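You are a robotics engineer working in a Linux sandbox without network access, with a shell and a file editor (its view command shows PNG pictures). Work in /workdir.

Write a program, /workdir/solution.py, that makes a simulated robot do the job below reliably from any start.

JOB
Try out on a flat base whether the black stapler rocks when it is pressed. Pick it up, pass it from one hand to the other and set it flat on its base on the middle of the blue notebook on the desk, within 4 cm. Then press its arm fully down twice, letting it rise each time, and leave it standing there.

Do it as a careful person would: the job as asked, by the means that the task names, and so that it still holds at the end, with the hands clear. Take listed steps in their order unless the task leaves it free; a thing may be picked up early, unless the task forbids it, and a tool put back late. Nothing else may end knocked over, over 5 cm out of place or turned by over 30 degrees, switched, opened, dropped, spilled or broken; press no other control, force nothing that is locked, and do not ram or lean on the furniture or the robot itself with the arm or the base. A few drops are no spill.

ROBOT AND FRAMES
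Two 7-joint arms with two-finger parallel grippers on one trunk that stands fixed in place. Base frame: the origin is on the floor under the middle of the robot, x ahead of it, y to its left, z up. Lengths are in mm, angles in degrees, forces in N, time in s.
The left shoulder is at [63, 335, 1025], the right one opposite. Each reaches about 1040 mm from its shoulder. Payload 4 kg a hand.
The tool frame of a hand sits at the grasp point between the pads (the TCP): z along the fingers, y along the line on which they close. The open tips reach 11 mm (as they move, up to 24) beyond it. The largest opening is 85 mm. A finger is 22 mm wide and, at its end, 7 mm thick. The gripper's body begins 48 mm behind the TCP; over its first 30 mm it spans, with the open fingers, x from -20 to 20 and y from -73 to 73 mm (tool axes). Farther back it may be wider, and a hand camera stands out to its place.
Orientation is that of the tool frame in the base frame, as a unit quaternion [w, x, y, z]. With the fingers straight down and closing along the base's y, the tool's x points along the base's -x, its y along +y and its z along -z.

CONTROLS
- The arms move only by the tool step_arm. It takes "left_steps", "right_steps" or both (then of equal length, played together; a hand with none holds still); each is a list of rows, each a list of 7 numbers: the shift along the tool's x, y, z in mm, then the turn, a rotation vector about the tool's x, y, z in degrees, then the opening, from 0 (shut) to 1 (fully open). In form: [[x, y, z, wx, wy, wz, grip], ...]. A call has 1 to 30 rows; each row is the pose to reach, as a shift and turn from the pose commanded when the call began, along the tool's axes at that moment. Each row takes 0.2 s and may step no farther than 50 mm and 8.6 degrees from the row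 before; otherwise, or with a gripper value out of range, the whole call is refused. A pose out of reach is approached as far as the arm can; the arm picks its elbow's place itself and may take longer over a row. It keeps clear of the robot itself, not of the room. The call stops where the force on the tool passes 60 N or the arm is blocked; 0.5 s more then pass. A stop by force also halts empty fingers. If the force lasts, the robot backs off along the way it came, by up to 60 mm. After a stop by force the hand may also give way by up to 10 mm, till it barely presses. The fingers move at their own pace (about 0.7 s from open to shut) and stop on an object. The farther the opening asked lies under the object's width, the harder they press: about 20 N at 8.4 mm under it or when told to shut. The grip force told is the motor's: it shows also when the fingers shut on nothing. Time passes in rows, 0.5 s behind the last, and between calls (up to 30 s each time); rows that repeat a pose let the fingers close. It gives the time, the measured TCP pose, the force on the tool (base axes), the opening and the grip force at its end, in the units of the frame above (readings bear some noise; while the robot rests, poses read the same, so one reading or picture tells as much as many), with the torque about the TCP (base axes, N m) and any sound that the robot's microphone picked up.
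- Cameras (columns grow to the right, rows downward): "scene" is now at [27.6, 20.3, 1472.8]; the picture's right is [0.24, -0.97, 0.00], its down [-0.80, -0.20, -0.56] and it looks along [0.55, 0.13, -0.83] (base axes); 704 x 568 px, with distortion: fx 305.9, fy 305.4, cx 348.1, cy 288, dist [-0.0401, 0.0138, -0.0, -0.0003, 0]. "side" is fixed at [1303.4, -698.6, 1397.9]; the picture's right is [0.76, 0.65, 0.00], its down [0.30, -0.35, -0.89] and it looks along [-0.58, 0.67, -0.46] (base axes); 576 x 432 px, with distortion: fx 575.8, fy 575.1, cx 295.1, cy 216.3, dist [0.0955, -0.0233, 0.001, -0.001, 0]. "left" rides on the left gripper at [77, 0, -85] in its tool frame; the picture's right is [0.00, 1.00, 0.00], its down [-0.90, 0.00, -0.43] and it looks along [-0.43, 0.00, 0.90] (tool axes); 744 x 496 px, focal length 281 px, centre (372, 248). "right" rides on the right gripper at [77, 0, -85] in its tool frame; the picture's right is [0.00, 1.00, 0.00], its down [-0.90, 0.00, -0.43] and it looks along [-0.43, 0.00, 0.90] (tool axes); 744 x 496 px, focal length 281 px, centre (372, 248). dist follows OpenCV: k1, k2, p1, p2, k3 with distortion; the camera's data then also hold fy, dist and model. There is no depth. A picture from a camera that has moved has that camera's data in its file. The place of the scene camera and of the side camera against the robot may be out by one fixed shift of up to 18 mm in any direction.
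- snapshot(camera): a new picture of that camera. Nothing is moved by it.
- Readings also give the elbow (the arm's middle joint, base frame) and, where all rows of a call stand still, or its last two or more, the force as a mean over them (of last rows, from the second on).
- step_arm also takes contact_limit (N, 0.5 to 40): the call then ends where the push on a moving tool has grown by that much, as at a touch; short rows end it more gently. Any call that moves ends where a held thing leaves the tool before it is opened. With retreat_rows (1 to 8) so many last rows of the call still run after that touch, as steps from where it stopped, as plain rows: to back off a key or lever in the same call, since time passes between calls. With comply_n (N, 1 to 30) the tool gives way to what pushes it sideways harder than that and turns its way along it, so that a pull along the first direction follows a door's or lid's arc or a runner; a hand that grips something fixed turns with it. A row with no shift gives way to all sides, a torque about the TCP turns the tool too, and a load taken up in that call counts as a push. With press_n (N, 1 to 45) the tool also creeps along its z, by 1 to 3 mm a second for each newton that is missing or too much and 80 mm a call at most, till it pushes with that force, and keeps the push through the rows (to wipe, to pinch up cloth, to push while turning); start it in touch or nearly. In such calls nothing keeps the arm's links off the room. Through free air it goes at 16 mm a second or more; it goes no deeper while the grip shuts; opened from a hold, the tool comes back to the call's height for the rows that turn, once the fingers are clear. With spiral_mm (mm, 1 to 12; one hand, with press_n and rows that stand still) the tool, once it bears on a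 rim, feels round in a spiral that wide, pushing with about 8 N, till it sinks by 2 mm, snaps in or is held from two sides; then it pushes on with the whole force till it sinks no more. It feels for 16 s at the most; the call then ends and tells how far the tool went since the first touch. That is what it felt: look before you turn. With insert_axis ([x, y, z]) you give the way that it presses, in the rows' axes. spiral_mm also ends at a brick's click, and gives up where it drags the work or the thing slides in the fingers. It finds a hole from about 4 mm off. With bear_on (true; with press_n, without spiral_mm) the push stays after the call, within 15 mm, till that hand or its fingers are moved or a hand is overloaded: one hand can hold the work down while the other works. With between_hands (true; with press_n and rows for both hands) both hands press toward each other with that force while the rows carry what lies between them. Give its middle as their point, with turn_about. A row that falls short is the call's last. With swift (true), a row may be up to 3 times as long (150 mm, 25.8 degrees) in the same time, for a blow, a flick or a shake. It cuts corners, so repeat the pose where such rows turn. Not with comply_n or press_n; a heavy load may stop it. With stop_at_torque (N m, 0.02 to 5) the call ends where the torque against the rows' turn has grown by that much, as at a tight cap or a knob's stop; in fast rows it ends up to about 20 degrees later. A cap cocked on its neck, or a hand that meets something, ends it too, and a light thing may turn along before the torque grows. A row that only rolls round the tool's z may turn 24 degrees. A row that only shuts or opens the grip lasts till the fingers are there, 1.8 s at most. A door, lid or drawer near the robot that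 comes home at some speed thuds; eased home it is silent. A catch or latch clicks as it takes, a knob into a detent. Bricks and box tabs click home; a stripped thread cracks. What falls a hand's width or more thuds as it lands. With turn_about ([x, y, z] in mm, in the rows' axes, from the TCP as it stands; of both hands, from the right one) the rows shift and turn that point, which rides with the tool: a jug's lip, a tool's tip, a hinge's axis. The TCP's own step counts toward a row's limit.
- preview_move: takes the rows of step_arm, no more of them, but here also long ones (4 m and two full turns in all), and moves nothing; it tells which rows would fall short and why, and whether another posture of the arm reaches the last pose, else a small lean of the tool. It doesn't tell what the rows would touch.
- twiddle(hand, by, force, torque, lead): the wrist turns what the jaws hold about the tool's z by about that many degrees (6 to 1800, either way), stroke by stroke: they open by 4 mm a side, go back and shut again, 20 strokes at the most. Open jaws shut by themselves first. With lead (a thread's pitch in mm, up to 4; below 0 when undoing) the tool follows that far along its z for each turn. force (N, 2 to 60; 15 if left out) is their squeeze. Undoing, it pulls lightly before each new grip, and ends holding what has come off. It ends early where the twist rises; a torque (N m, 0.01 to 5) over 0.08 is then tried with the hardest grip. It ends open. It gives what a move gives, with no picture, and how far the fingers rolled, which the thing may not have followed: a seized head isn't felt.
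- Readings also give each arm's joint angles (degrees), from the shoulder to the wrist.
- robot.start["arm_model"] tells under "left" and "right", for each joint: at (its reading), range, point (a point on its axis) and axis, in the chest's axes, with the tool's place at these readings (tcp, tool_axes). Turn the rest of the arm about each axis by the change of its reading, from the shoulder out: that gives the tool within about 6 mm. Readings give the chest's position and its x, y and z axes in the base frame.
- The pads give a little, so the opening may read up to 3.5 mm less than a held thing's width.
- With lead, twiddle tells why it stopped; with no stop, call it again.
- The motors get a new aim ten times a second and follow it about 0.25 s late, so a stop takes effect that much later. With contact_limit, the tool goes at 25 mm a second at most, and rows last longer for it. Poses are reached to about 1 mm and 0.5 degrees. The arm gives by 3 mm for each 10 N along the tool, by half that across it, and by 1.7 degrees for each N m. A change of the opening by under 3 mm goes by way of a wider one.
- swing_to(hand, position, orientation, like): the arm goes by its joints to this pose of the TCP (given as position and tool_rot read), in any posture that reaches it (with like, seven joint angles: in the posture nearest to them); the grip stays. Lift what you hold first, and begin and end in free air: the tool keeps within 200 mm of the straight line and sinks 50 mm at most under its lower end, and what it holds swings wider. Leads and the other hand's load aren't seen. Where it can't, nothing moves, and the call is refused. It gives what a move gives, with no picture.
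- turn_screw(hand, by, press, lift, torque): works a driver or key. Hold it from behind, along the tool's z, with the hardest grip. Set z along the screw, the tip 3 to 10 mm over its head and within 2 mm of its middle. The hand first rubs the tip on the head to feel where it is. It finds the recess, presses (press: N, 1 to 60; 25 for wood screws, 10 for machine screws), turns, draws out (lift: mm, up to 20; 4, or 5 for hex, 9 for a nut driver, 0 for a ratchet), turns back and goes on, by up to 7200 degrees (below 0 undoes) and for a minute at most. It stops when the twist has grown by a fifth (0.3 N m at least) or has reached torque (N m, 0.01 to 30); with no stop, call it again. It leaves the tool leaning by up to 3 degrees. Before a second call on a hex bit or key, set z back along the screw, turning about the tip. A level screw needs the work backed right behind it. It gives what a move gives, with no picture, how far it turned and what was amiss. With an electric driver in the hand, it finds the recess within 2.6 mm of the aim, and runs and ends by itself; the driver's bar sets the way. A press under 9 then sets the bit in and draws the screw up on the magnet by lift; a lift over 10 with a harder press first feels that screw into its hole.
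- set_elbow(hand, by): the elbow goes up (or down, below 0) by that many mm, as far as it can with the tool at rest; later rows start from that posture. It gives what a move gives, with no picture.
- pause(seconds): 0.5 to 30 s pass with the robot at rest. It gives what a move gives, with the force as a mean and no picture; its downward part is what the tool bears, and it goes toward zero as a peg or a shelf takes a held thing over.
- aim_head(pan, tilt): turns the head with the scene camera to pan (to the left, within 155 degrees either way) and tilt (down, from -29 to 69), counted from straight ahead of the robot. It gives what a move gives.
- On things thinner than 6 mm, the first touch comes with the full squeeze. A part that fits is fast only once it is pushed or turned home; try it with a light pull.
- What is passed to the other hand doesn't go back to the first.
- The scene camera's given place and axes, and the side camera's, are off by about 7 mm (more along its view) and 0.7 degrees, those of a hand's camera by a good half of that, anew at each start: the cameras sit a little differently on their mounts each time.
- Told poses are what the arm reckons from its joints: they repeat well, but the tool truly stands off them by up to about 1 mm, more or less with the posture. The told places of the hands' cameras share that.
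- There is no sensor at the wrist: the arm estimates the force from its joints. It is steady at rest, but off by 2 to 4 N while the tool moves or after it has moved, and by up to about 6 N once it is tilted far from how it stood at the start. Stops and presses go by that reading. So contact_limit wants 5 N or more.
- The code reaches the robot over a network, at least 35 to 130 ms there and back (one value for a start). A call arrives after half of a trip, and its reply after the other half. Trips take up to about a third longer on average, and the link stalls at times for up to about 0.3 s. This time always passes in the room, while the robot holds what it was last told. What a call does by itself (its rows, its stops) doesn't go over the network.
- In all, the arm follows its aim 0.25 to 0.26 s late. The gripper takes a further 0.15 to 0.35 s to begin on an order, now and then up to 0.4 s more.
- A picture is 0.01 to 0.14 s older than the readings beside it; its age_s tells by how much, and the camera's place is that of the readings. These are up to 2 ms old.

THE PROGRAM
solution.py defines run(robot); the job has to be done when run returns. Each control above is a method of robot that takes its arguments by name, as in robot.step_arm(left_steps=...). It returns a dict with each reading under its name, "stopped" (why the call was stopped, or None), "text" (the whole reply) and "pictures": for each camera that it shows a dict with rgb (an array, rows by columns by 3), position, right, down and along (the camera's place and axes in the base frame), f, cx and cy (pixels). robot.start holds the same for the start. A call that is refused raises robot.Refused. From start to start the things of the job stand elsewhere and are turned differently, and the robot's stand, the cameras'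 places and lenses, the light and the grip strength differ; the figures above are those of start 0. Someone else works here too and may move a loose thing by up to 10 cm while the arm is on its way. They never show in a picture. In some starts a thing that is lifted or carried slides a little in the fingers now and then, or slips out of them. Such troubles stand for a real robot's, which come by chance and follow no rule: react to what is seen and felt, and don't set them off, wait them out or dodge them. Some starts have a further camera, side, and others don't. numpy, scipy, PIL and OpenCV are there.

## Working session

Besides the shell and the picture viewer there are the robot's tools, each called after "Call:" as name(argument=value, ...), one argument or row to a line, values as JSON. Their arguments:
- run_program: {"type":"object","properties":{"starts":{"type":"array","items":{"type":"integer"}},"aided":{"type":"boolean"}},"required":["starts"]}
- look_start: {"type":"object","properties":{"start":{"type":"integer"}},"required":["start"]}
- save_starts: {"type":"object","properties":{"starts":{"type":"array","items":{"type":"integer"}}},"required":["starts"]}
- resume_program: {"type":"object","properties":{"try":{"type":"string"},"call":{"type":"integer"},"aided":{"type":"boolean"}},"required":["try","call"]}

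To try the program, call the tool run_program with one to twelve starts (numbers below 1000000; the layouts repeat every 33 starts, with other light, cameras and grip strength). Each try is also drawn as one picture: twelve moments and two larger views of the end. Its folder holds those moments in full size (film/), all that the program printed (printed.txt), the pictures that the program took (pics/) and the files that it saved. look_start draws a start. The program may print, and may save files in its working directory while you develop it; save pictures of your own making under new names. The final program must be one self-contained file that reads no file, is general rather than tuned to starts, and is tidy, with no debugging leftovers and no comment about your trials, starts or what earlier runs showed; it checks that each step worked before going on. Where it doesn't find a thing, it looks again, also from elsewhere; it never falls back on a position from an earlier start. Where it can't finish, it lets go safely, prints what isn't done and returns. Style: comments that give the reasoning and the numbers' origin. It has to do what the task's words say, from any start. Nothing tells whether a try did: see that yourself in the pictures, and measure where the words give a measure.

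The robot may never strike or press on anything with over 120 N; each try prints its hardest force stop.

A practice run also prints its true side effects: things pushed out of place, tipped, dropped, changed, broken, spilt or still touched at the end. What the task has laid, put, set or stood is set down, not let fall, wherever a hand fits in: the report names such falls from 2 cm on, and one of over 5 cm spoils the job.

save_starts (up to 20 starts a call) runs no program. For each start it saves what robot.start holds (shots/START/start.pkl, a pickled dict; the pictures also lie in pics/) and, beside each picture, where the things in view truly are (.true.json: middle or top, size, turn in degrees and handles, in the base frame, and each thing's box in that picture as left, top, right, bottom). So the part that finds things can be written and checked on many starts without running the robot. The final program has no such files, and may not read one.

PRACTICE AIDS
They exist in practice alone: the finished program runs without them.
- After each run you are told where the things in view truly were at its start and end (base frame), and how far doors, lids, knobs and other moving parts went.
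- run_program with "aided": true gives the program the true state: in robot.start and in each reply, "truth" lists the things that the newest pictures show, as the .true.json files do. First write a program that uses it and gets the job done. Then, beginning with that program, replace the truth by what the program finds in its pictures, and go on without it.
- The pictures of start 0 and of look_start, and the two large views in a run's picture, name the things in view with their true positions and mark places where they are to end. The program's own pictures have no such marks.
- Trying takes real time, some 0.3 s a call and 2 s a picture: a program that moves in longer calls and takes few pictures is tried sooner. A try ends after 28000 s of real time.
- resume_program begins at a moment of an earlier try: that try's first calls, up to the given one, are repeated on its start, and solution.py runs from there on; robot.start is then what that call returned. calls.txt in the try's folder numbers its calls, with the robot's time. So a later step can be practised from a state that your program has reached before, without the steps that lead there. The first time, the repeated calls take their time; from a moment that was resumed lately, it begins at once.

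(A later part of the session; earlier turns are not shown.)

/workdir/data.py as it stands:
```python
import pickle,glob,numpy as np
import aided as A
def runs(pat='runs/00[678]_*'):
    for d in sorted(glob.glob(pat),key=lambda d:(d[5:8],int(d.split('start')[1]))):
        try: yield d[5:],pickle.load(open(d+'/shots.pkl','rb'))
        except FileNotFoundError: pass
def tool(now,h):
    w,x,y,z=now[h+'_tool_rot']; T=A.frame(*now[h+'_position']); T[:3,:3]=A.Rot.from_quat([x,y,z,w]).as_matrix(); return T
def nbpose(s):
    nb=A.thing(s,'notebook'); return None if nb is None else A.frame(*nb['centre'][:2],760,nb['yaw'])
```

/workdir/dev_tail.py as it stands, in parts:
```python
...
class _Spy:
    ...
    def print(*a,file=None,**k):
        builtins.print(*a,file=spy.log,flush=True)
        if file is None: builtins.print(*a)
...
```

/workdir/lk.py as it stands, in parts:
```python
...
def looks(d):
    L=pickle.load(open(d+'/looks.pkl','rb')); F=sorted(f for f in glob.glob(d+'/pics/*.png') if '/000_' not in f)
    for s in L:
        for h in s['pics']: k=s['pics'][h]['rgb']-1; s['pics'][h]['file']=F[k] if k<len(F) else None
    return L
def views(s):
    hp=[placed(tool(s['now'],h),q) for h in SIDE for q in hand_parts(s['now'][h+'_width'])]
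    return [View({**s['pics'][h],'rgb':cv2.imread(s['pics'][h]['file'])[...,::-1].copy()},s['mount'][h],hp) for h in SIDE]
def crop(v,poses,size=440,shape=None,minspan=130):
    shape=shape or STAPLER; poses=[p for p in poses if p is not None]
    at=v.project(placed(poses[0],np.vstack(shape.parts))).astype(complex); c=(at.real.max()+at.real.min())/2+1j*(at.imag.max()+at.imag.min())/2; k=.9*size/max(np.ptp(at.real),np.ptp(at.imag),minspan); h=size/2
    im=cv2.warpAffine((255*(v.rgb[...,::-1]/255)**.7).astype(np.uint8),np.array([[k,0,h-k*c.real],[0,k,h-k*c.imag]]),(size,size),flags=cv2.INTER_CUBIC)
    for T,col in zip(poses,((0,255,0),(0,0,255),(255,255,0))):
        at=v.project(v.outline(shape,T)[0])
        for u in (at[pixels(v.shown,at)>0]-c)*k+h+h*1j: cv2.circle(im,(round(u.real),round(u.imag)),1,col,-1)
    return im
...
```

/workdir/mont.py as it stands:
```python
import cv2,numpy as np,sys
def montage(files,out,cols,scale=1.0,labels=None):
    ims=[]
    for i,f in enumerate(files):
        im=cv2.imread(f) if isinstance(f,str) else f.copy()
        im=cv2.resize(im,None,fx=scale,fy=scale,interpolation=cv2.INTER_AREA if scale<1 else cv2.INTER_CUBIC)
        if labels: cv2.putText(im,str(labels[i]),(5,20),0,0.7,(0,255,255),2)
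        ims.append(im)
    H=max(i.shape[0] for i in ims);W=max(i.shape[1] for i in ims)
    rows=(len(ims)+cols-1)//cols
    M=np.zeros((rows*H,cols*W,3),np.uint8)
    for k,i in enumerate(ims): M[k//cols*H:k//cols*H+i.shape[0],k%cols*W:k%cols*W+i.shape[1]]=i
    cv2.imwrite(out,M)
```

```bash
cd /workdir && cat src/30_vision.py src/40_finding.py
```

```text
# --------------------------------------------------------------------- vision
# Things are found by laying their outline on the edges of the hand cameras' pictures.
# Places and directions in a picture are complex numbers: column + 1j * row.

SHARP, SOFT, SLIDE, HUE, TURN, MIX = 1.2, 2.5, 2, 3.5, 0.5, 0.5


def edge_field(rgb, blur):
    """Two measures of the edge at each pixel, both of length 1 on a clear edge's crest.

    The first points from dark grey to light or coloured. The second is a squared slope,
    which has no sign, and so still holds where gloss lights up the stapler's rim.
    """
    # Differences of logarithms depend neither on the light nor on the colour cast.
    red, green, blue = cv2.split(np.log(rgb.astype(np.float32) + 12))
    window = np.ones((2 * round(2 * blur) + 1,) * 2)
    grain = 0.04 / blur   # slopes under 4 % a pixel are wood grain or sensor noise

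    def slope(channel):
        down, right = np.gradient(cv2.GaussianBlur(channel, (0, 0), blur))
        return right + 1j * down

    signed = slope(green + HUE * np.abs(red - blue))
    signed /= np.hypot(cv2.dilate(np.abs(signed), window), grain)
    squared = slope(green) ** 2 + slope(2 * (red - blue)) ** 2
    squared /= cv2.dilate(np.abs(squared), window) + grain ** 2
    return np.dstack([signed.real, signed.imag, squared.real, squared.imag])


def agreement(field, at, normals, sign):
    """1 where an edge of that sign crosses the normal; 0 on average elsewhere."""
    edge, n = pixels(field, at), normals.astype(np.complex64)
    across = edge[..., 0] * n.real + edge[..., 1] * n.imag
    return MIX * sign * across * np.abs(across) + (1 - MIX) * (edge[..., 2] * (n * n).real + edge[..., 3] * (n * n).imag)


def pixels(image, at):
    """The image's values at these places, and 0 outside it."""
    where = np.ascontiguousarray(at, np.complex64).view(np.float32).reshape(len(at), -1, 2)
    return cv2.remap(image, where, None, cv2.INTER_LINEAR).reshape(at.shape + image.shape[2:])


class View:
    """One picture with its camera. What the robot's own parts cover is left out."""

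    def __init__(self, picture, mount, robot_parts):
        told = frame(*picture["position"])
        told[:3, :3] = np.c_[picture["right"], picture["down"], picture["along"]]
        self.pose = told @ mount
        self.f, self.centre = float(picture["f"]), complex(picture["cx"], picture["cy"])
        self.rgb = picture["rgb"]
        self.shown = 1 - cv2.dilate(self.cover(robot_parts), np.ones((9, 9)))
        self.edges, self.soft_edges = (edge_field(picture["rgb"], blur) * self.shown[..., None]
                                       for blur in (SHARP, SOFT))

    def project(self, points, shifts=(0, 0, 0)):
        p, s = ((v @ self.pose[:3, :3]).astype(np.float32) for v in (points - self.pose[:3, 3], shifts))
        scale = self.f / np.maximum(p[..., 2] + s[..., 2], 5)
        return self.centre + ((p[..., 0] + 1j * p[..., 1]) + (s[..., 0] + 1j * s[..., 1])) * scale

    def cover(self, parts):
        mask = np.zeros(self.rgb.shape[:2], np.uint8)
        for part in parts:
            if placed(inv(self.pose), part)[:, 2].mean() > 25:   # else it is behind the lens
                at = self.project(part).round()
                cv2.fillConvexPoly(mask, cv2.convexHull(np.c_[at.real, at.imag].astype(np.int32)), 1)
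        return mask

    def outline(self, shape, pose):
        """Points on the shape's outline, and its outward normals in the picture."""
        points, normals = [], []
        for part in (placed(pose, p) for p in shape.parts):
            at = self.project(part)
            ring = cv2.convexHull(np.c_[at.real, at.imag].astype(np.float32), returnPoints=False)
            ring = np.append(ring, ring[0])
            sides = np.diff(at[ring])
            length = np.r_[0, np.cumsum(np.abs(sides) + TURN * np.abs(np.angle(sides / np.roll(sides, 1))) * np.abs(sides).sum() / 6.28)]
            marks = np.arange(1, length[-1], max(3, length[-1] / 120))
            index = np.interp(marks, length, np.arange(len(ring)))
            k, share = index.astype(int), index[:, None] % 1
            points.append(part[ring[k]] * (1 - share) + part[ring[k + 1]] * share)
            normals.append(-1j * sides[k] / np.abs(sides[k]))
        points, normals = np.vstack(points), np.concatenate(normals)
        own = self.cover([placed(pose, p) for p in shape.opaque])
        keep = pixels(own, self.project(points) + 2 * normals) == 0
        return points[keep], normals[keep]


def search(views, shape, guesses, shifts, keep):
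    """Slide each guess over the shifts, and keep those that lie best on the soft edges.

    The cameras disagree by a few pixels, so each picks on its own as well as all together.
    """
    scores, best = [], []
    for guess in guesses:
        each = []
        for view in views:
            points, normals = (v[::3] for v in view.outline(shape, guess))
            at = view.project(points, shifts[:, None])
            each.append(agreement(view.soft_edges, at, normals, shape.sign).mean(1))
        each.append(sum(each))
        scores.append(np.max(each, 1))
        best.append(np.argmax(each, 1))
    chosen = {(k, best[k][judge]) for judge, column in enumerate(np.transpose(scores))
              for k in np.argsort(-column)[:keep]}
    return [frame(*shifts[shift]) @ guesses[k] for k, shift in chosen]


def fit(views, shape, guess, doubt):
    """Pull the outline onto ever nearer edges by least squares; gives (score, pose).

    doubt tells how far each of the guess's six numbers may be off. The score is about
    the share of the visible outline that lies on an edge.
    """
    pose, nudges = guess, frame(*np.eye(6))
    # Each picture may also slide by a pixel or so, for the error in its camera's aim.
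    slides = np.zeros(len(views), complex)
    doubt = np.r_[doubt, [SLIDE] * 2 * len(views)]
    for reach in (5, 4, 3, 2, 2, 1.5, 1.5, 1.5):   # pixels
        slopes, scores = [np.diag(1 / doubt)], []
        gaps = [np.r_[numbers(inv(pose) @ guess), -slides.view(float)] / doubt]
        offsets = np.arange(-np.ceil(2.5 * reach), np.ceil(2.5 * reach) + 1)
        for view, slide, own in zip(views, slides, np.eye(len(views))):
            points, normals = view.outline(shape, pose)
            at, across = view.project(points)[:, None], normals[:, None]
            shown = pixels(view.shown, at)
            match = agreement(view.edges, at + slide + across * offsets, across, shape.sign)
            belief = shown * over(match, 0) ** 2 * np.exp(-0.5 * (offsets / reach) ** 2)
            belief *= np.abs(offsets - offsets[belief.argmax(1), None]) <= 1
            scores.append(match[:, offsets == 0][shown > 0])
            weight = np.sqrt(belief.max(1)) / (1.5 * reach)
            nudged = np.stack([view.project(placed(n, points)) for n in pose @ nudges @ inv(pose)], 1)
            slopes.append(np.c_[((nudged - at) / across).real, (across * own).view(float)] * weight[:, None])
            gaps.append(belief @ offsets / (belief.sum(1) + 1e-9) * weight)
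        step = np.linalg.lstsq(np.vstack(slopes), np.concatenate(gaps), rcond=None)[0]
        pose, slides = pose @ frame(*step[:6]), slides + step[6:].view(complex)
    scores = np.concatenate(scores)
    return scores.sum() / (len(scores) + 20), pose


def best_fit(views, shape, guesses, shifts, doubt, keep=3):
    fits = [fit(views, shape, pose, doubt) for pose in search(views, shape, guesses, shifts, keep)]
    return max(fits, key=lambda f: f[0])


def square(reach, step):
    """Level shifts of up to reach to each side."""
    span = np.arange(-reach, reach + 1, step)
    return box(span, span, [0])


def camera_mount(picture, tool):
    """How a hand's camera sits off its told place, from where it sees the open pads."""
    view = View(picture, np.eye(4), [])
    guesses = tool @ frame(*grid(*[(-8, 0, 8)] * 3))
    shifts = box(*[np.arange(-3.5, 4)] * 3) @ tool[:3, :3].T
    _, seen = best_fit([view], PADS, guesses, shifts, (4, 4, 4, 0.05, 0.05, 0.05))
    return inv(view.pose) @ tool @ inv(seen) @ view.pose


# ------------------------------------------------------------- finding things

FOUND = 0.42      # an outline scores 0.5 to 0.7 on its own thing, about 0.3 at best on others
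FOLLOWED = 0.33   # enough where the stapler is expected: hands and their shadows cost some
FLAT = (8, 8, 1, 8, 0.5, 0.5)   # doubts for a thing that rests flat on a known surface,
HELD = (4, 1, 4, 1, 1.5, 5)     # for one that can only slide and pivot between the pads,
FREE = (8, 8, 8, 8, 5, 5)       # and for one that may be anyhow


def all_over_desk(poses):
    """These poses in each of the 200 mm cells that cover what the arms reach."""
    cells = frame(*grid((550, 750, 950), range(-450, 551, 200), [DESK]))
    return (cells[:, None] @ poses).reshape(-1, 4, 4)


def blue_share(views, notebook):
    """How much of the cover's visible part has over 1.3 times as much blue as red."""
    cover = placed(raised(notebook, NOTEBOOK_TOP), square(60, 10))
    blue = []
    for view in views:
        at = view.project(cover)
        rgb = pixels(view.rgb, at)[pixels(view.shown, at) > 0]
        blue.extend(rgb[:, 2] > 1.3 * rgb[:, 0])
    return sum(blue) / (len(blue) + 1)


def find_notebook(views):
    guesses = all_over_desk(frame(heading=np.arange(0, 180, 6)))
    fits = [fit(views, NOTEBOOK, pose, FLAT) for pose in search(views, NOTEBOOK, guesses, square(100, 5), 6)]
    score, pose = max(fits, key=lambda f: f[0] * blue_share(views, f[1]))
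    return pose if score > FOUND and blue_share(views, pose) > 0.4 else None


def find_stapler(views):
    """Search the whole desk for the stapler, standing or lying on either side."""
    heading, roll = grid(range(0, 360, 10), (0, -90, 90))
    guesses = all_over_desk(frame(0, 0, 18.5 * (roll != 0), heading, roll))
    _, pose = best_fit(views, STAPLER, guesses, square(100, 5), FLAT, keep=12)
    score, pose = follow(views, pose, held=False)
    return pose if score > FOUND else None


def follow(views, expected, held):
    """Fit the stapler near where it is expected; gives (score, pose).

    A fit that may also tilt it, as on an edge or twisted in the fingers, has more ways
    to please the picture, so it has to be a tenth better to be believed.
    """
    cap = frame(z=45)   # the cap makes most of the outline, so the guesses turn about it

    def turned(*angles):
        return expected @ cap @ frame(0, 0, 0, *grid(*angles)) @ inv(cap)

    span, rolls = np.arange(-14, 15, 2), range(-24, 25, 8)
    if held:
        shifts = box(span, (-1, 0, 1), span) @ expected[:3, :3].T
        plain = best_fit(views, STAPLER, turned([0], [0], range(-21, 22, 3)), shifts, HELD)
        tilted = best_fit(views, STAPLER, turned([0], rolls, range(-20, 21, 5)), shifts, FREE)
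    else:
        shifts = box(span, span, (-NOTEBOOK_TOP, 0, NOTEBOOK_TOP))
        shifts = shifts[expected[2, 3] + shifts[:, 2] > DESK - 5]
        plain = best_fit(views, STAPLER, turned(range(-9, 10, 3), [0], [0]), shifts, FLAT)
        tilted = best_fit(views, STAPLER, turned((-4, 0, 4), rolls, (-8, -4, 0, 4, 8)),
                          box(span, span, (-5, 0, 5, 10)), FREE)
    return tilted if tilted[0] > 1.1 * plain[0] else plain
```

```bash
cd /workdir && cat src/50_robot.py
```

```text
# ------------------------------------------------------------------ the robot

DOWN = np.diag([1.0, -1, -1, 1])   # the tool with its fingers down and its camera ahead
UPPER_ARM, FOREARM, HAND = 420.8, 314.3, 309.5   # lengths, from the arm model
WIDE, OPEN, SHUT = 85, 75, 0       # openings; OPEN leaves 20 mm on each side of the cap


class Setback(Exception):
    """A step didn't work; another attempt may."""


class Rig:
    """The robot's controls in terms of poses."""

    def __init__(self, robot):
        self.robot, self.now = robot, robot.start
        self.opening = dict.fromkeys(SIDE, WIDE)
        self.mount = dict.fromkeys(SIDE, np.eye(4))
        self.carrier = None   # the hand that should be holding the stapler

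    def tool(self, hand):
        pose = frame(*self.now[hand + "_position"])
        pose[:3, :3] = Rotation.from_quat(np.roll(self.now[hand + "_tool_rot"], -1)).as_matrix()
        return pose

    def holds(self, hand):
        """The cap reads 34 to 36 mm between the fingers, and more when gripped askew."""
        return self.opening[hand] == SHUT and 25 < self.now[hand + "_width"] < 52

    def shoulder(self, hand):
        points = self.robot.start["arm_model"][hand]["point"]
        return np.add(self.robot.start["chest position"], [*points[0][:2], points[1][2]])

    def strain(self, hand, tools):
        """How awkward these tool poses are for the arm with its elbow up; 0 is at ease."""
        along = tools[..., :3, 2]
        wrist = tools[..., :3, 3] - HAND * along - self.shoulder(hand)
        stretch, out = norm(wrist, axis=-1), unit(wrist)
        aside = unit(np.cross([0, 0, 1], out))
        # The last joint ends at 175 degrees, and the arm at 730 mm from shoulder to wrist.
        spin = np.abs(facing(tools) - np.degrees(np.arctan2(out[..., 1], out[..., 0])))
        # A wrist that isn't bent down or aside is near the posture where it flips over.
        cos = np.clip((stretch ** 2 + FOREARM ** 2 - UPPER_ARM ** 2) / (2 * stretch * FOREARM), -1, 1)
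        under_forearm = np.cross(aside, out) * cos[..., None] - out * np.sqrt(1 - cos ** 2)[..., None]
        bend = (along * under_forearm).sum(-1) + 0.6 * np.abs((along * aside).sum(-1))
        outboard = SIDE[hand] * wrist[..., 1]   # a wall may stand close beside the desk
        return ((over(stretch, 695) / 10) ** 2 + 20 * over(stretch, 726) + (over(spin, 110) / 12) ** 2
                + (over(0.3, bend) / 0.1) ** 2 + (over(outboard, 40) / 40) ** 2)

    def glide(self, hand, goal, mm, **limits):
        """One straight call at mm a row. Tells whether the hand met something."""
        for _ in range(2):   # word of a lost load also ends a call, of either hand
            step = step_between(self.tool(hand), goal)
            count = min(int(max(norm(step[:3]) / mm, norm(step[3:]) / 6)) + 1, 30)
            rows = [[*(step * (k + 1) / count).tolist(), self.opening[hand] / WIDE] for k in range(count)]
            self.now = self.robot.step_arm(**{hand + "_steps": rows}, **limits)
            if self.carrier and not self.holds(self.carrier):
                self.carrier = None
                raise Setback("the stapler slipped out of the fingers")
            if "left the tool" not in (self.now["stopped"] or ""):
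                break
        return bool(self.now["stopped"])

    def move(self, hand, goal, mm=30):
        """Go through free air in legs of up to 150 mm and 30 degrees.

        Blending the headings, and not taking the shortest turn, keeps the last joint
        off its ends. Between the legs the elbow is kept from swinging out to a wall.
        """
        for _ in range(15):
            start, end = numbers(self.tool(hand) @ DOWN), numbers(goal @ DOWN)
            legs = int(max(norm((end - start)[:3]) / 150, norm((end - start)[3:]) / 30)) + 1
            if self.glide(hand, frame(*(start + (end - start) / legs)) @ DOWN, mm):
                raise Setback(f"the {hand} arm was stopped: {self.now['stopped']}")
            self.tuck_elbow(hand)
            if legs == 1:
                break
        if not near(self.tool(hand), goal, 10, 5):
            raise Setback(f"the {hand} arm fell short of its goal")

    def tuck_elbow(self, hand):
        if SIDE[hand] * (self.now[hand + "_elbow"] - self.shoulder(hand))[1] > 90:
            self.now = self.robot.set_elbow(hand=hand, by=100)

    def grip(self, hand, opening):
        self.opening[hand] = opening
        self.glide(hand, self.tool(hand), 1)

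    def upward_force(self, hand):
        self.now = self.robot.pause(seconds=0.5)
        return self.now[hand + "_ft_force"][2]

    def picture(self, hand):
        return self.robot.snapshot(camera=hand)["pictures"][hand]

    def look(self):
        parts = [placed(self.tool(hand), part)
                 for hand in SIDE for part in hand_parts(self.now[hand + "_width"])]
        return [View(self.picture(hand), self.mount[hand], parts) for hand in SIDE]

    def get_ready(self):
        """Swing both hands round so that their cameras ride on top, and gauge the cameras."""
        for hand in SIDE:   # first to free air before the shoulders, as the swing is wide
            pose = self.tool(hand)
            pose[:3, 3] = 430, SIDE[hand] * 250, DESK + 300
            if self.glide(hand, pose, 35):
                raise Setback(f"the {hand} arm was stopped: {self.now['stopped']}")
        for hand in SIDE:
            pose = lookout(hand)
            turn = np.roll(Rotation.from_matrix(pose[:3, :3]).as_quat(), 1)
            self.now = self.robot.swing_to(hand=hand, position=pose[:3, 3].tolist(),
                                           orientation=turn.tolist(), like=[0, 10, 0, 100, 0, 45, 0])
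        for hand in SIDE:
            self.mount[hand] = camera_mount(self.picture(hand), self.tool(hand))


def facing(tools):
    """The heading that the tool's camera side faces."""
    return np.degrees(np.arctan2(tools[..., 0, 1], -tools[..., 1, 1]))


# Poses that overlook the desk from above all that stands on it, as x, distance from the
# robot's middle, height, turn inward and lean forward.
LOOKOUTS = ((470, 260, 340, 12, 38), (590, 190, 320, 15, 28), (520, 330, 380, 0, 25))


def lookout(hand, number=0):
    x, aside, height, inward, lean = LOOKOUTS[number]
    return frame(x, SIDE[hand] * aside, DESK + height, -SIDE[hand] * inward, 0, -lean) @ DOWN
```

```bash
cd /workdir && cat src/60_job.py
```

```text
# -------------------------------------------------------------------- the job

CARRY = 65      # height of the carried base: low, yet well over the small things on the desk
ATTEMPTS = 10


def grasp_on_cap(x, lean, roll=0):
    """The tool's pose in the stapler's frame, with its pads on the cap's flanks at x.

    The hand leans out over the nearer end, which leaves the other end free. Its camera
    faces the stapler's middle, or away from it where lean is negative.
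    """
    height = np.interp(x, (-25, 35, 55), (46, 38, 33))   # the flanks' lower edge
    return frame(x, 0, height, np.where((x > 0) != (lean < 0), 180, 0), roll, -lean) @ DOWN


class Job:
    def __init__(self, robot):
        self.rig = Rig(robot)
        self.stapler = self.notebook = None   # their poses when last seen
        self.hand = None     # the hand whose turn it is
        self.grasp = None    # the carrier's pose in the stapler's frame
        self.front = np.inf  # the nearest x known to be over the desk
        self.passed = self.set_down = False
        self.rocking = []    # degrees by which the base tilted, for each full press

    # ---- looking

    def survey(self):
        """Find both things from above, from other lookouts too if need be."""
        stapler = notebook = None
        for number in range(len(LOOKOUTS)):
            for hand in SIDE:
                self.rig.opening[hand] = WIDE
                self.rig.move(hand, lookout(hand, number))
            views = self.rig.look()
            stapler = find_stapler(views) if stapler is None else stapler
            notebook = find_notebook(views) if notebook is None else notebook
            if stapler is not None and notebook is not None:
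                self.stapler, self.notebook = stapler, notebook
                self.front = min(self.front, placed(stapler, STAPLER.parts[0])[:, 0].min(),
                                 placed(notebook, NOTEBOOK.parts[0])[:, 0].min())
                return
        raise Setback(f"the {'stapler' if stapler is None else 'notebook'} is nowhere to be seen")

    def watch(self):
        """Measure the stapler anew, in the hand or where it stood, and give the views."""
        carrier, views = self.rig.carrier, self.rig.look()
        expected = self.rig.tool(carrier) @ inv(self.grasp) if carrier else self.stapler
        score, pose = follow(views, expected, held=bool(carrier))
        if score < FOLLOWED:
            raise Setback("the stapler is no longer where it was")
        self.stapler = pose
        if carrier:
            self.grasp = inv(pose) @ self.rig.tool(carrier)
        return views

    def watch_notebook(self):
        """Measure both things; the free hand looks from elsewhere if the notebook is hidden."""
        for number in range(len(LOOKOUTS)):
            if number:
                self.rig.move(OTHER[self.hand], lookout(OTHER[self.hand], number))
            notebook = find_notebook(self.watch())
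            if notebook is not None:
                self.notebook = notebook
                return
        raise Setback("the notebook is out of sight")

    def off_middle(self):
        return norm((self.stapler - self.notebook)[:2, 3])

    def stands_on_middle(self):
        """40 mm are allowed; 12 of them are kept for the error in seeing."""
        return self.off_middle() < 28 and tilt(self.stapler) < 8

    # ---- the steps

    def seize(self, hand, grasp):
        """Slide the open fingers over the cap, and shut them once it is seen between them."""
        rig = self.rig
        rig.move(hand, backed(self.stapler @ grasp, 60), 20)
        for _ in range(3):
            if rig.glide(hand, self.stapler @ grasp, 5, contact_limit=8):
                raise Setback("the fingers met something on their way round the stapler")
            self.watch()
            if near(rig.tool(hand), self.stapler @ grasp, 7, 12):
                rig.grip(hand, SHUT)
                break
        if not rig.holds(hand):
            raise Setback("the fingers got no hold of the stapler")
        self.grasp = inv(self.stapler) @ rig.tool(hand)
        rig.carrier = hand

    def pick_up(self):
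        rig, hand = self.rig, self.hand
        x, lean, roll = grid((-36, 36), (-12, *range(30, 61, 5)), range(-45, 46, 5))
        grasps = grasp_on_cap(x, lean, roll)
        tools = self.stapler @ grasps
        # A square grip leaning 40 degrees is best; it may roll where the reach needs that.
        cost = rig.strain(hand, tools) + rig.strain(hand, backed(tools, 60))
        cost += (roll / 8) ** 2 * np.where(x > 0, 1.5, 1) + np.where(lean > 0, ((lean - 40) / 20) ** 2, 1)
        # The end on the hand's own side needs the least turning afterwards.
        cost += 2 * (1 - np.sign(x) * self.stapler[1, 0] * SIDE[hand])
        grasp = grasps[cost.argmin()]

        rig.opening[hand] = OPEN
        rig.move(hand, raised(backed(self.stapler @ grasp, 60), 40))
        self.watch()
        self.seize(hand, grasp)
        rig.move(hand, raised(rig.tool(hand), DESK + CARRY - self.stapler[2, 3]), 10)
        self.watch()

    def free_end(self):
        """The taker's grasp: 76 mm along and leaning 52 degrees, the hands clear each other."""
        held_at = self.grasp[0, 3]
        return grasp_on_cap(-np.sign(held_at) * np.clip(76 - abs(held_at), 32, 55), 52)

    def hand_over(self):
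        rig, giver, taker = self.rig, self.hand, OTHER[self.hand]
        # The stapler is held out crosswise, low over the desk between the two things'
        # places, so that it lands safely if it slips.
        depth, y, skew, roll = grid((40, 70, 100), range(-200, 251, 25), range(-30, 31, 10), range(-45, 46, 5))
        crosswise = np.sign(self.grasp[0, 3]) * SIDE[giver] * 90
        offers = frame(self.front + depth, y, DESK + CARRY + 40, crosswise + skew, roll) @ frame(z=-40)
        between = (self.stapler[1, 3] + self.notebook[1, 3]) / 2
        cost = (roll / 10) ** 2 + (skew / 25) ** 2 + ((y - between) / 120) ** 2 + ((depth - 100) / 40) ** 2
        for hand, tools in ((giver, offers @ self.grasp), (taker, offers @ self.free_end())):
            cost += rig.strain(hand, tools) + rig.strain(hand, backed(tools, 70))
        offer = offers[cost.argmin()]

        rig.move(giver, offer @ self.grasp, 20)
        rig.opening[taker] = OPEN
        rig.move(taker, backed(offer @ self.free_end(), 90))
        self.watch()
        self.seize(taker, self.free_end())
        rig.grip(giver, OPEN)
        self.passed, self.hand = True, taker   # it never goes back to the giver
        rig.move(giver, backed(rig.tool(giver), 70), 15)
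        self.watch()
        rig.move(giver, lookout(giver))

    def set_on_notebook(self):
        rig, hand = self.rig, self.hand
        headings = np.arange(-180, 180, 5)

        def tool_over_middle(heading, height):
            return frame(*self.notebook[:2, 3], DESK + NOTEBOOK_TOP + height, heading) @ self.grasp

        # Turned 60 degrees inward, the hand shows the stapler's side to the other camera.
        # Its wrist stays over the front of the desk, as tall things stand farther back.
        tools = tool_over_middle(headings, 0)
        cost = (rig.strain(hand, tools) + ((facing(tools) + SIDE[hand] * 60) / 20) ** 2
                + (over(backed(tools, HAND)[:, 0, 3], self.front + 80) / 20) ** 2)
        heading = headings[cost.argmin()]

        for _ in range(4):
            rig.move(hand, tool_over_middle(heading, CARRY - NOTEBOOK_TOP), 20)
            self.watch_notebook()
            if self.off_middle() < 20:
                rig.move(hand, tool_over_middle(heading, 20), 10)
                self.watch_notebook()
            if self.off_middle() < 20:
                break
        else:
            raise Setback("the notebook doesn't stay under the stapler")
        # The arm's spring is too soft for a sure touch, so the way down is also limited:
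        # 4 mm more than is seen seats the base without pressing the arm.
        rig.move(hand, tool_over_middle(heading, 12), 10)
        rig.glide(hand, tool_over_middle(heading, -4), 1.5, contact_limit=6)
        self.stapler = frame(*self.notebook[:2, 3], DESK + NOTEBOOK_TOP, heading)
        self.let_go(hand)
        self.watch()
        if not self.stands_on_middle():
            raise Setback("the stapler didn't come to stand on the notebook's middle")
        self.set_down = True

    def let_go(self, hand):
        self.rig.carrier = None
        self.rig.grip(hand, OPEN)
        self.rig.move(hand, raised(backed(self.rig.tool(hand), 20), 90), 15)

    def press(self):
        """Press the arm to its stop with the shut fingertips, till that was done twice."""
        rig, hand = self.rig, self.hand
        # The tips' edge (11 mm aside, 24 ahead of the TCP) meets the crown of the cap,
        # well within the base, and follows the arc of that spot about the hinge.
        heading, lean = grid(range(0, 360, 15), range(10, 56, 5))
        touches = frame(-42, 0, 57, heading, 0, -lean) @ DOWN @ frame(11, 0, -24)
        tools = self.stapler @ touches
        cost = (rig.strain(hand, tools) + (lean / 30) ** 2 + 30 * np.abs(np.sin(np.radians(heading)))
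                + ((facing(tools) + SIDE[hand] * 50) / 50) ** 2)
        touch = touches[cost.argmin()]

        rig.move(hand, raised(self.stapler @ touch, 70))
        self.watch_notebook()
        if not self.stands_on_middle():
            raise Setback("the stapler no longer stands on the notebook's middle")
        rest = frame(*self.stapler[:2, 3], DESK + NOTEBOOK_TOP, numbers(self.stapler)[3])
        way = rest[:3, :3] @ unit(np.array([-0.2, 0, -1]))
        loose = (2, 2, 1, 1, 3, 3)
        rig.grip(hand, SHUT)
        while len(self.rocking) < 2:
            rig.move(hand, frame(*-12 * way) @ rest @ touch, 10)
            idle = rig.upward_force(hand)
            # The spring gives with 3 to 6 N over 15 mm, so 12 N can only be the stop. The
            # robot's own arm yields about 1 mm a newton, so the way asked for is longer.
            asked = 0
            for step in (12 + 28, 4, 4, 4):
                rig.glide(hand, frame(*step * way) @ rig.tool(hand), 2.5)
                asked += step
                force = rig.upward_force(hand) - idle
                if force > 12:
                    break
            sunk = (rig.tool(hand) - rest @ touch)[:3, 3] @ way
            score, pressed = fit(rig.look(), PRESSED_STAPLER, rest, loose)
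            rig.glide(hand, frame(*-(asked + 25) * way) @ rig.tool(hand), 5)
            print("press", round(force), round(sunk), round(score, 2), round(tilt(pressed), 1))
            if force <= 12 or sunk < 12 or score < FOLLOWED:
                raise Setback("the stapler's arm wasn't felt and seen at its stop")
            self.rocking.append(tilt(pressed))
            views = rig.look()
            if fit(views, STAPLER, rest, loose)[0] < max(fit(views, PRESSED_STAPLER, rest, loose)[0], FOLLOWED):
                raise Setback("the stapler's arm wasn't seen to rise")
        rig.move(hand, raised(rig.tool(hand), 50))

    # ---- the whole

    def attempt(self):
        """Do whatever is still to do, beginning and ending with a look at the desk."""
        self.survey()
        if not (self.set_down and self.stands_on_middle()):
            self.set_down, self.rocking = False, []
            if self.hand is None:   # the hand on the notebook's side is to get it second
                self.hand = "left" if self.stapler[1, 3] > self.notebook[1, 3] else "right"
            if tilt(self.stapler) > 45:
                raise Setback("the stapler lies on its side")
            self.pick_up()
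            if not self.passed:
                self.hand_over()
            self.set_on_notebook()
        if len(self.rocking) < 2:
            self.press()
            self.survey()
        if not self.stands_on_middle():
            raise Setback("the stapler has left the notebook's middle")

    def back_off(self):
        """Draw an empty hand back; set down what a hand still holds, and leave it."""
        rig = self.rig
        holders = [hand for hand in SIDE if rig.holds(hand)]
        keeper = self.hand if len(holders) == 2 else next(iter(holders), None)
        rig.carrier = None
        for hand in SIDE:
            if hand != keeper and rig.tool(hand)[2, 3] < DESK + 200:
                rig.grip(hand, OPEN)
                rig.glide(hand, raised(backed(rig.tool(hand), 60), 20), 15)
        if keeper:
            # 40 mm is the lowest that the TCP stands over the base.
            rig.glide(keeper, raised(rig.tool(keeper), DESK + 36 - rig.tool(keeper)[2, 3]), 3, contact_limit=6)
            self.let_go(keeper)

    def undone(self):
        steps = {"passing the stapler to the other hand": self.passed,
                 "setting it on the middle of the notebook": self.set_down and self.stands_on_middle(),
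                 "pressing it twice": len(self.rocking) == 2}
        return [step for step, done in steps.items() if not done] or ["the last check"]


def run(robot):
    job = Job(robot)
    try:
        job.rig.get_ready()
        for _ in range(ATTEMPTS):
            try:
                job.attempt()
            except (Setback, robot.Refused) as trouble:
                print(f"Setback: {trouble}.")
                job.back_off()
                continue
            # Tilts are seen to about 3 degrees.
            print(f"Done: the stapler stands {job.off_middle():.0f} mm from the notebook's middle, and",
                  "rocked" if min(job.rocking) > 4 else "wasn't seen to rock", "when pressed.")
            return
    except (Setback, robot.Refused) as trouble:
        print(f"Giving up: {trouble}.")
    print("Not done:", ", ".join(job.undone()) + ".")
```

```bash
cd /workdir && ls runs | tail -12; cat sq.sh; cat lk.py; cat runs/011_start101*/log.txt | sh sq.sh | tail -70
```

```text
008_start23
008_start24
010_start14
010_start20
011_start100
011_start101
011_start102
011_start103
011_start104
011_start105
011_start106
011_start107
sed 's/  */ /g; s/\. / /g; s/\[ /[/g; s/the commanded pose now lies on the row.s line, as far along as the tool got//g; s/the force on the tool changed by as much as was asked/CONTACT/g'
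import pickle,glob,sys,cv2,numpy as np
from data import tool,A
from vis import *
from mont import montage
np.set_printoptions(suppress=True,linewidth=160,precision=1)
def looks(d):
    L=pickle.load(open(d+'/looks.pkl','rb')); F=sorted(f for f in glob.glob(d+'/pics/*.png') if '/000_' not in f)
    for s in L:
        for h in s['pics']: k=s['pics'][h]['rgb']-1; s['pics'][h]['file']=F[k] if k<len(F) else None
    return L
def views(s):
    hp=[placed(tool(s['now'],h),q) for h in SIDE for q in hand_parts(s['now'][h+'_width'])]
    return [View({**s['pics'][h],'rgb':cv2.imread(s['pics'][h]['file'])[...,::-1].copy()},s['mount'][h],hp) for h in SIDE]
def crop(v,poses,size=440,shape=None,minspan=130):
    shape=shape or STAPLER; poses=[p for p in poses if p is not None]
    at=v.project(placed(poses[0],np.vstack(shape.parts))).astype(complex); c=(at.real.max()+at.real.min())/2+1j*(at.imag.max()+at.imag.min())/2; k=.9*size/max(np.ptp(at.real),np.ptp(at.imag),minspan); h=size/2
    im=cv2.warpAffine((255*(v.rgb[...,::-1]/255)**.7).astype(np.uint8),np.array([[k,0,h-k*c.real],[0,k,h-k*c.imag]]),(size,size),flags=cv2.INTER_CUBIC)
    for T,col in zip(poses,((0,255,0),(0,0,255),(255,255,0))):
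        at=v.project(v.outline(shape,T)[0])
        for u in (at[pixels(v.shown,at)>0]-c)*k+h+h*1j: cv2.circle(im,(round(u.real),round(u.imag)),1,col,-1)
    return im
if __name__=='__main__':
    L=looks(glob.glob('runs/'+sys.argv[1])[-1]); ims=[];lab=[]
    print([(i,s['tag'][:6],round(s['now']['time'])) for i,s in enumerate(L)][:24])
    for i in map(int,sys.argv[2:]):
        s=L[i]
        for v in views(s): ims.append(crop(v,[s['found'][1],A.true_pose(s)],640) if 'found' in s else v.rgb[...,::-1]); lab.append('%d %s'%(i,s['tag']))
    montage(ims,'viz/m.png',2 if len(ims)<5 else 4,1 if len(ims)<5 else .7,lab)
81 set_e l 649 126 976 -64 0 -40 | F 2 3 0 w 74.8 | j -1 34 -5 88 -46 46 90 | e 293 338 1375 
82 step_ l 558 194 1038 -38 0 -39 | F 1 3 0 w 74.8 | j 3 10 1 111 -43 33 67 | e 134 331 1439 
84 step_ l 471 260 1100 -12 0 -38 | F 1 2 2 w 74.8 | j 0 -10 -6 117 -9 35 12 | e -12 335 1439 
== set_on_notebook
86 step_ r 745 -163 870 70 -3 -51 | F 1 -4 0 w 35.6 | j -8 56 -6 72 -60 52 116 | e 405 -385 1260 
88 step_ r 753 -266 871 50 -1 -51 | F 2 0 -2 w 35.6 | j -17 52 -7 84 -70 41 119 | e 374 -430 1286 
89 set_e r 754 -265 871 50 -1 -51 | F 3 0 -2 w 35.6 | j -17 52 -7 84 -70 41 119 | e 374 -430 1286 
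90 step_ r 761 -365 871 30 0 -52 | F 2 1 -2 w 35.6 | j -23 49 -9 92 -88 31 126 | e 349 -461 1301 
91 set_e r 761 -365 871 30 0 -52 | F 1 0 -3 w 35.6 | j -23 49 -9 92 -88 31 126 | e 349 -461 1301 
 follow 0.49 [795.4, -344.7, 824.5, 30.4, 0.6, -0.3] d [-0.4, 0.7, -0.8, 0.3, 0.8, -0.2]
 find_notebook [799.4, -347.7, 758.4, 52.8, 0.2, 0.1]
96 step_ r 765 -368 841 29 -1 -52 | F 2 -1 -2 w 35.6 | j -24 52 -10 92 -94 29 134 | e 363 -468 1282 
97 set_e r 765 -368 840 30 0 -52 | F 3 -1 -2 w 35.6 | j -24 52 -10 92 -94 29 134 | e 363 -468 1282 
 follow 0.53 [799.1, -347.9, 794.4, 30.0, -0.3, 0.8] d [-0.2, -0.1, 0.6, 0.0, -0.2, 0.9]
 find_notebook [799.4, -347.3, 758.4, 52.8, -0.3, 0.1]
100 step_ r 765 -368 831 30 0 -52 | F 2 -1 -2 w 35.6 | j -24 54 -10 92 -96 30 136 | e 368 -473 1274 
101 set_e r 765 -368 831 30 0 -52 | F 2 -2 -2 w 35.6 | j -24 54 -10 92 -96 30 136 | e 368 -473 1274 
104 step_ r 765 -367 817 29 0 -53 | F 4 1 1 w 35.6 | j -24 56 -10 92 -100 31 141 | e 374 -479 1263 
106 step_ r 764 -368 815 29 0 -53 | F 0 0 -2 w 75.3 | j -24 56 -10 92 -100 30 142 | e 374 -478 1262 
108 step_ r 750 -375 916 29 0 -53 | F 1 1 -2 w 74.8 | j -24 44 -8 94 -84 33 121 | e 322 -454 1330 
109 set_e r 750 -375 917 30 0 -53 | F 0 0 -2 w 75.3 | j -24 44 -8 94 -84 33 121 | e 322 -454 1330 
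 follow 0.51 [799.0, -346.9, 773.2, 29.7, -0.1, 0.1] d [-0.1, 0.6, 0.2, -0.3, -0.1, 0.1]
== press
111 step_ r 760 -371 921 29 0 -31 | F 2 -1 -1 w 75.3 | j 0 45 23 74 -52 50 73 | e 359 -337 1321 
113 step_ r 768 -364 926 29 0 -10 | F 0 1 1 w 75.3 | j 5 58 34 39 -35 81 46 | e 418 -308 1245 
 follow 0.53 [802.0, -350.1, 771.9, 30.3, -6.5, 0.0] d [1.0, -4.3, -1.3, 0.6, -6.4, -0.1]
 find_notebook [796.7, -349.0, 758.4, 52.8, 0.2, -0.1]
116 step_ r 768 -364 926 29 0 -10 | F 0 1 0 w 0.0 | j 5 58 34 39 -35 81 46 | e 418 -308 1245 
118 step_ r 773 -366 867 30 0 -10 | F 0 0 0 w 0.0 | j 4 61 32 44 -35 74 49 | e 429 -307 1226 
119 pause r 773 -366 868 30 0 -10 | F 0 1 0 w 0.0 | j 4 61 32 44 -35 74 49 | e 429 -307 1226 
123 step_ r 768 -370 840 30 0 -10 | F -1 0 14 w 0.0 | j 5 61 32 49 -37 69 52 | e 430 -302 1224 
124 pause r 768 -370 840 30 0 -10 | F -1 0 14 w 0.0 | j 5 61 32 49 -37 69 52 | e 430 -302 1224 
128 step_ r 778 -365 891 30 0 -10 | F 1 1 -1 w 0.0 | j 4 61 32 39 -35 78 47 | e 429 -311 1227 
press 14 16 0.39 1.8
Setback: the stapler's arm wasn't seen to rise.
== back_off
130 step_ r 778 -364 892 30 0 -10 | F 1 2 -1 w 75.3 | j 4 61 32 39 -35 78 47 | e 429 -310 1227 
132 step_ r 769 -370 971 30 0 -10 | F 0 0 -2 w 75.3 | j 2 58 32 30 -34 89 44 | e 418 -326 1246 
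== survey
133 step_ l 470 260 1100 -12 0 -38 | F 0 1 2 w 84.8 | j -1 -10 -7 118 -8 35 11 | e -14 335 1439 
134 step_ r 669 -333 1014 25 0 -19 | F 1 0 0 w 85.3 | j 15 33 35 76 -34 64 50 | e 285 -276 1376 
136 step_ r 570 -296 1057 18 0 -29 | F 1 0 -2 w 85.3 | j 30 11 40 101 -27 46 40 | e 139 -292 1436 
137 step_ r 470 -261 1100 12 0 -38 | F 4 0 -2 w 85.3 | j 30 -11 19 118 5 35 -2 | e -7 -376 1438 
 follow 0.54 [799.4, -345.0, 773.8, 30.0, 0.1, 0.0] d [-0.6, 12.4, 12.7, 0.0, 0.0, 0.1]
 find_stapler [799.4, -345.0, 773.8, 30.0, 0.1, 0.0]
 find_notebook [796.0, -345.6, 759.7, 52.9, 0.2, 0.0]
== press
148 step_ r 570 -295 1042 18 0 -29 | F 2 -1 -2 w 85.3 | j 25 12 32 103 -26 43 39 | e 142 -299 1436 
150 step_ r 670 -329 984 24 0 -19 | F 0 0 -2 w 85.3 | j 13 34 30 78 -32 59 49 | e 291 -283 1373 
151 step_ r 768 -362 926 30 0 -10 | F 1 0 0 w 85.3 | j 3 58 28 39 -30 80 45 | e 416 -317 1249 
 follow 0.53 [802.6, -350.3, 771.6, 30.5, -6.8, -0.2] d [0.1, -6.2, -2.3, 0.5, -6.9, -0.2]
 find_notebook [796.9, -349.1, 758.4, 52.8, 0.2, -0.1]
155 step_ r 768 -362 927 30 0 -10 | F 0 -1 0 w 0.0 | j 3 57 28 39 -30 80 45 | e 416 -317 1250 
157 step_ r 774 -367 867 30 0 -10 | F 1 0 -1 w 0.0 | j 2 61 26 43 -31 73 48 | e 428 -320 1228 
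158 pause r 774 -367 867 30 0 -10 | F 1 1 -1 w 0.0 | j 2 61 26 43 -31 73 48 | e 428 -320 1228 
162 step_ r 770 -371 840 31 0 -11 | F -2 1 15 w 0.0 | j 3 61 28 48 -33 68 51 | e 429 -315 1226 
163 pause r 770 -371 840 31 0 -11 | F -1 0 15 w 0.0 | j 3 61 28 48 -33 68 51 | e 429 -315 1226 
167 step_ r 780 -365 892 30 0 -10 | F 1 0 0 w 0.0 | j 2 61 28 38 -32 78 46 | e 429 -321 1228 
press 17 16 0.38 2.0
168 step_ r 779 -365 942 30 0 -10 | F 0 0 -2 w 0.0 | j 1 60 28 30 -31 85 43 | e 425 -331 1234 
== survey
169 step_ l 470 260 1100 -12 0 -38 | F 1 2 2 w 84.8 | j -1 -10 -7 118 -8 35 11 | e -15 335 1439 
170 step_ r 676 -329 993 24 0 -20 | F 2 0 -1 w 85.3 | j 12 34 30 76 -31 60 48 | e 292 -286 1373 
172 step_ r 573 -294 1048 18 0 -29 | F 2 1 -2 w 85.3 | j 24 12 32 102 -25 44 38 | e 143 -300 1436 
174 step_ r 470 -262 1100 12 0 -38 | F 2 -2 -2 w 85.3 | j 34 -12 22 118 6 34 -3 | e -7 -382 1437 
 follow 0.53 [799.9, -344.8, 773.8, 29.9, 0.1, 0.1] d [-0.6, 11.6, 12.6, -0.1, 0.0, 0.1]
 find_stapler [799.9, -344.8, 773.8, 29.9, 0.1, 0.1]
 find_notebook [796.6, -344.4, 759.7, 53.0, 0.2, -0.0]
Done: the stapler stands 3 mm from the notebook's middle, and wasn't seen to rock when pressed.
elbow 478 low scores [0.45, 0.49, 0.5]
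```

```bash
cd /workdir && cat > lk2.py <<'E'
import sys
from lk import *
L=looks(glob.glob('runs/'+sys.argv[1])[-1]); ims=[];lab=[]
print([(i,s['tag'][:6],round(s['now']['time'])) for i,s in enumerate(L)])
ref=None
for i in map(int,sys.argv[2:]):
    s=L[i]
    ref=s['found'][1] if 'found' in s else next(L[k]['found'][1] for k in range(i,-1,-1) if 'found' in L[k])
    for v in views(s): ims.append(crop(v,[ref],640,minspan=100)); lab.append('%d %s'%(i,s['tag']))
montage(ims,'viz/m.png',2 if len(ims)<5 else 4,1 if len(ims)<5 else .7,lab)
E
python lk2.py 011_start101 10 11 12 13
```

```text
[(0, 'survey', 20), (1, 'pick_u', 36), (2, 'pick_u', 42), (3, 'pick_u', 46), (4, 'hand_o', 66), (5, 'hand_o', 71), (6, 'hand_o', 76), (7, 'set_on', 91), (8, 'set_on', 97), (9, 'set_on', 109), (10, 'press', 113), (11, 'press', 124), (12, 'press', 128), (13, 'survey', 137), (14, 'press', 151), (15, 'press', 163), (16, 'press', 167), (17, 'survey', 174)]
```

View /workdir/viz/m.png

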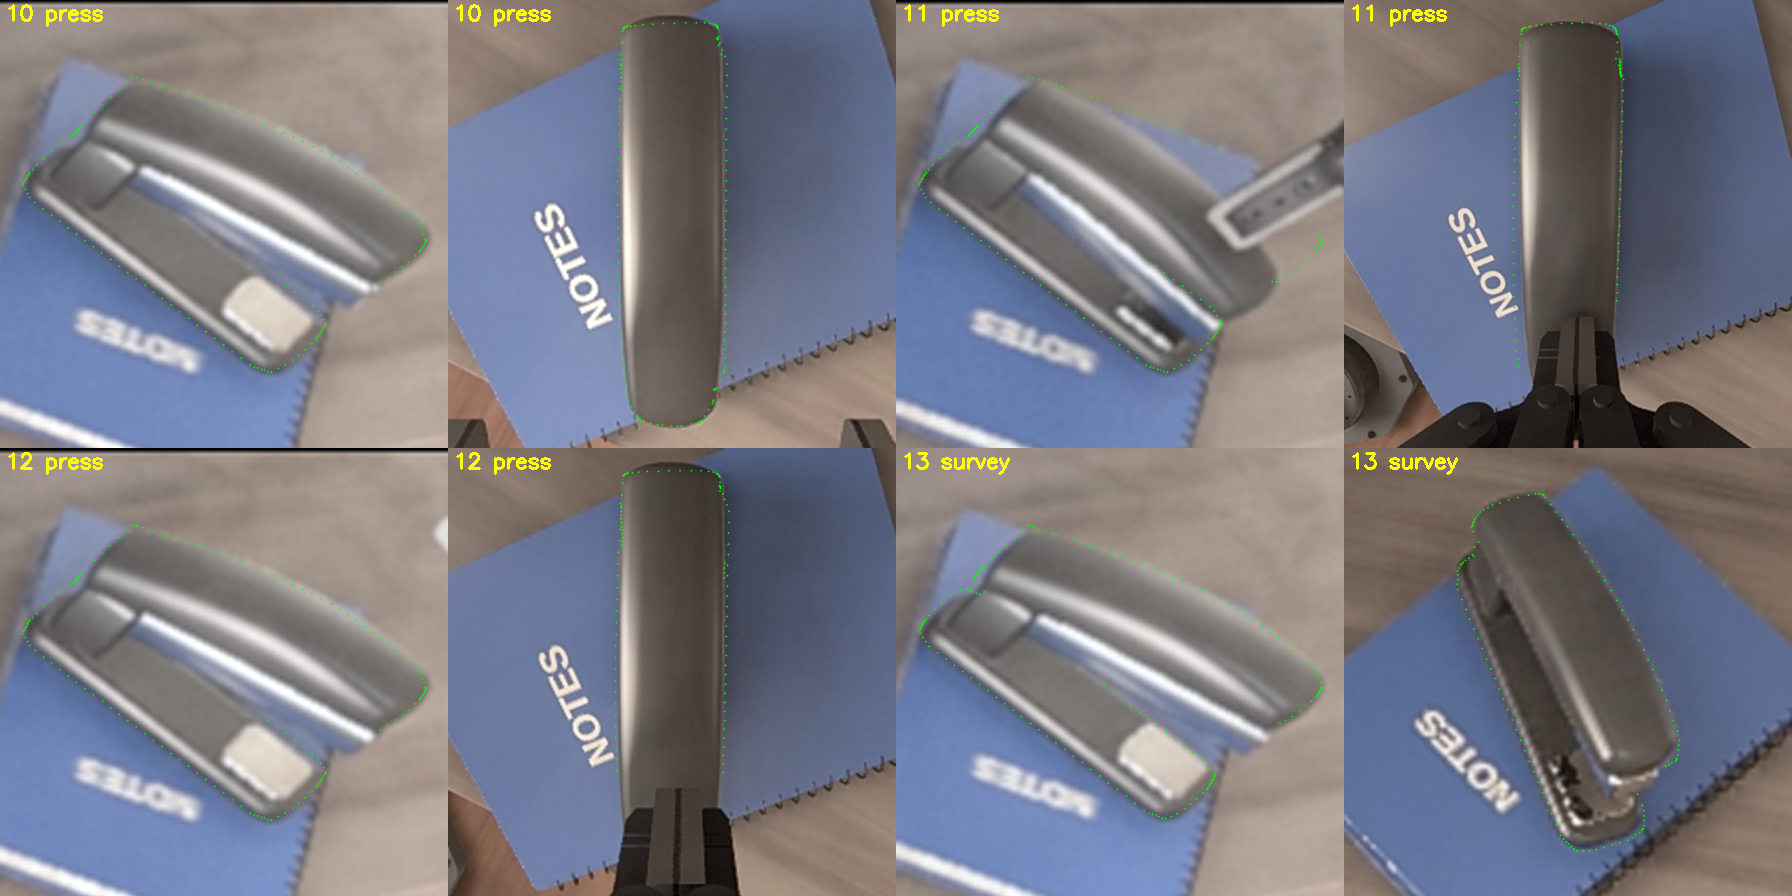

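```bash
cd /workdir; ls runs | wc -l; ls runs/011_start101; grep -il "slip\|fell\|fall" runs/*/*.txt | head -20
```

```text
40
calls.txt
film
film.png
log.txt
looks.pkl
pics
printed.txt
solution.py
runs/010_start14/log.txt
runs/010_start14/printed.txt
runs/010_start20/log.txt
runs/010_start20/printed.txt
```

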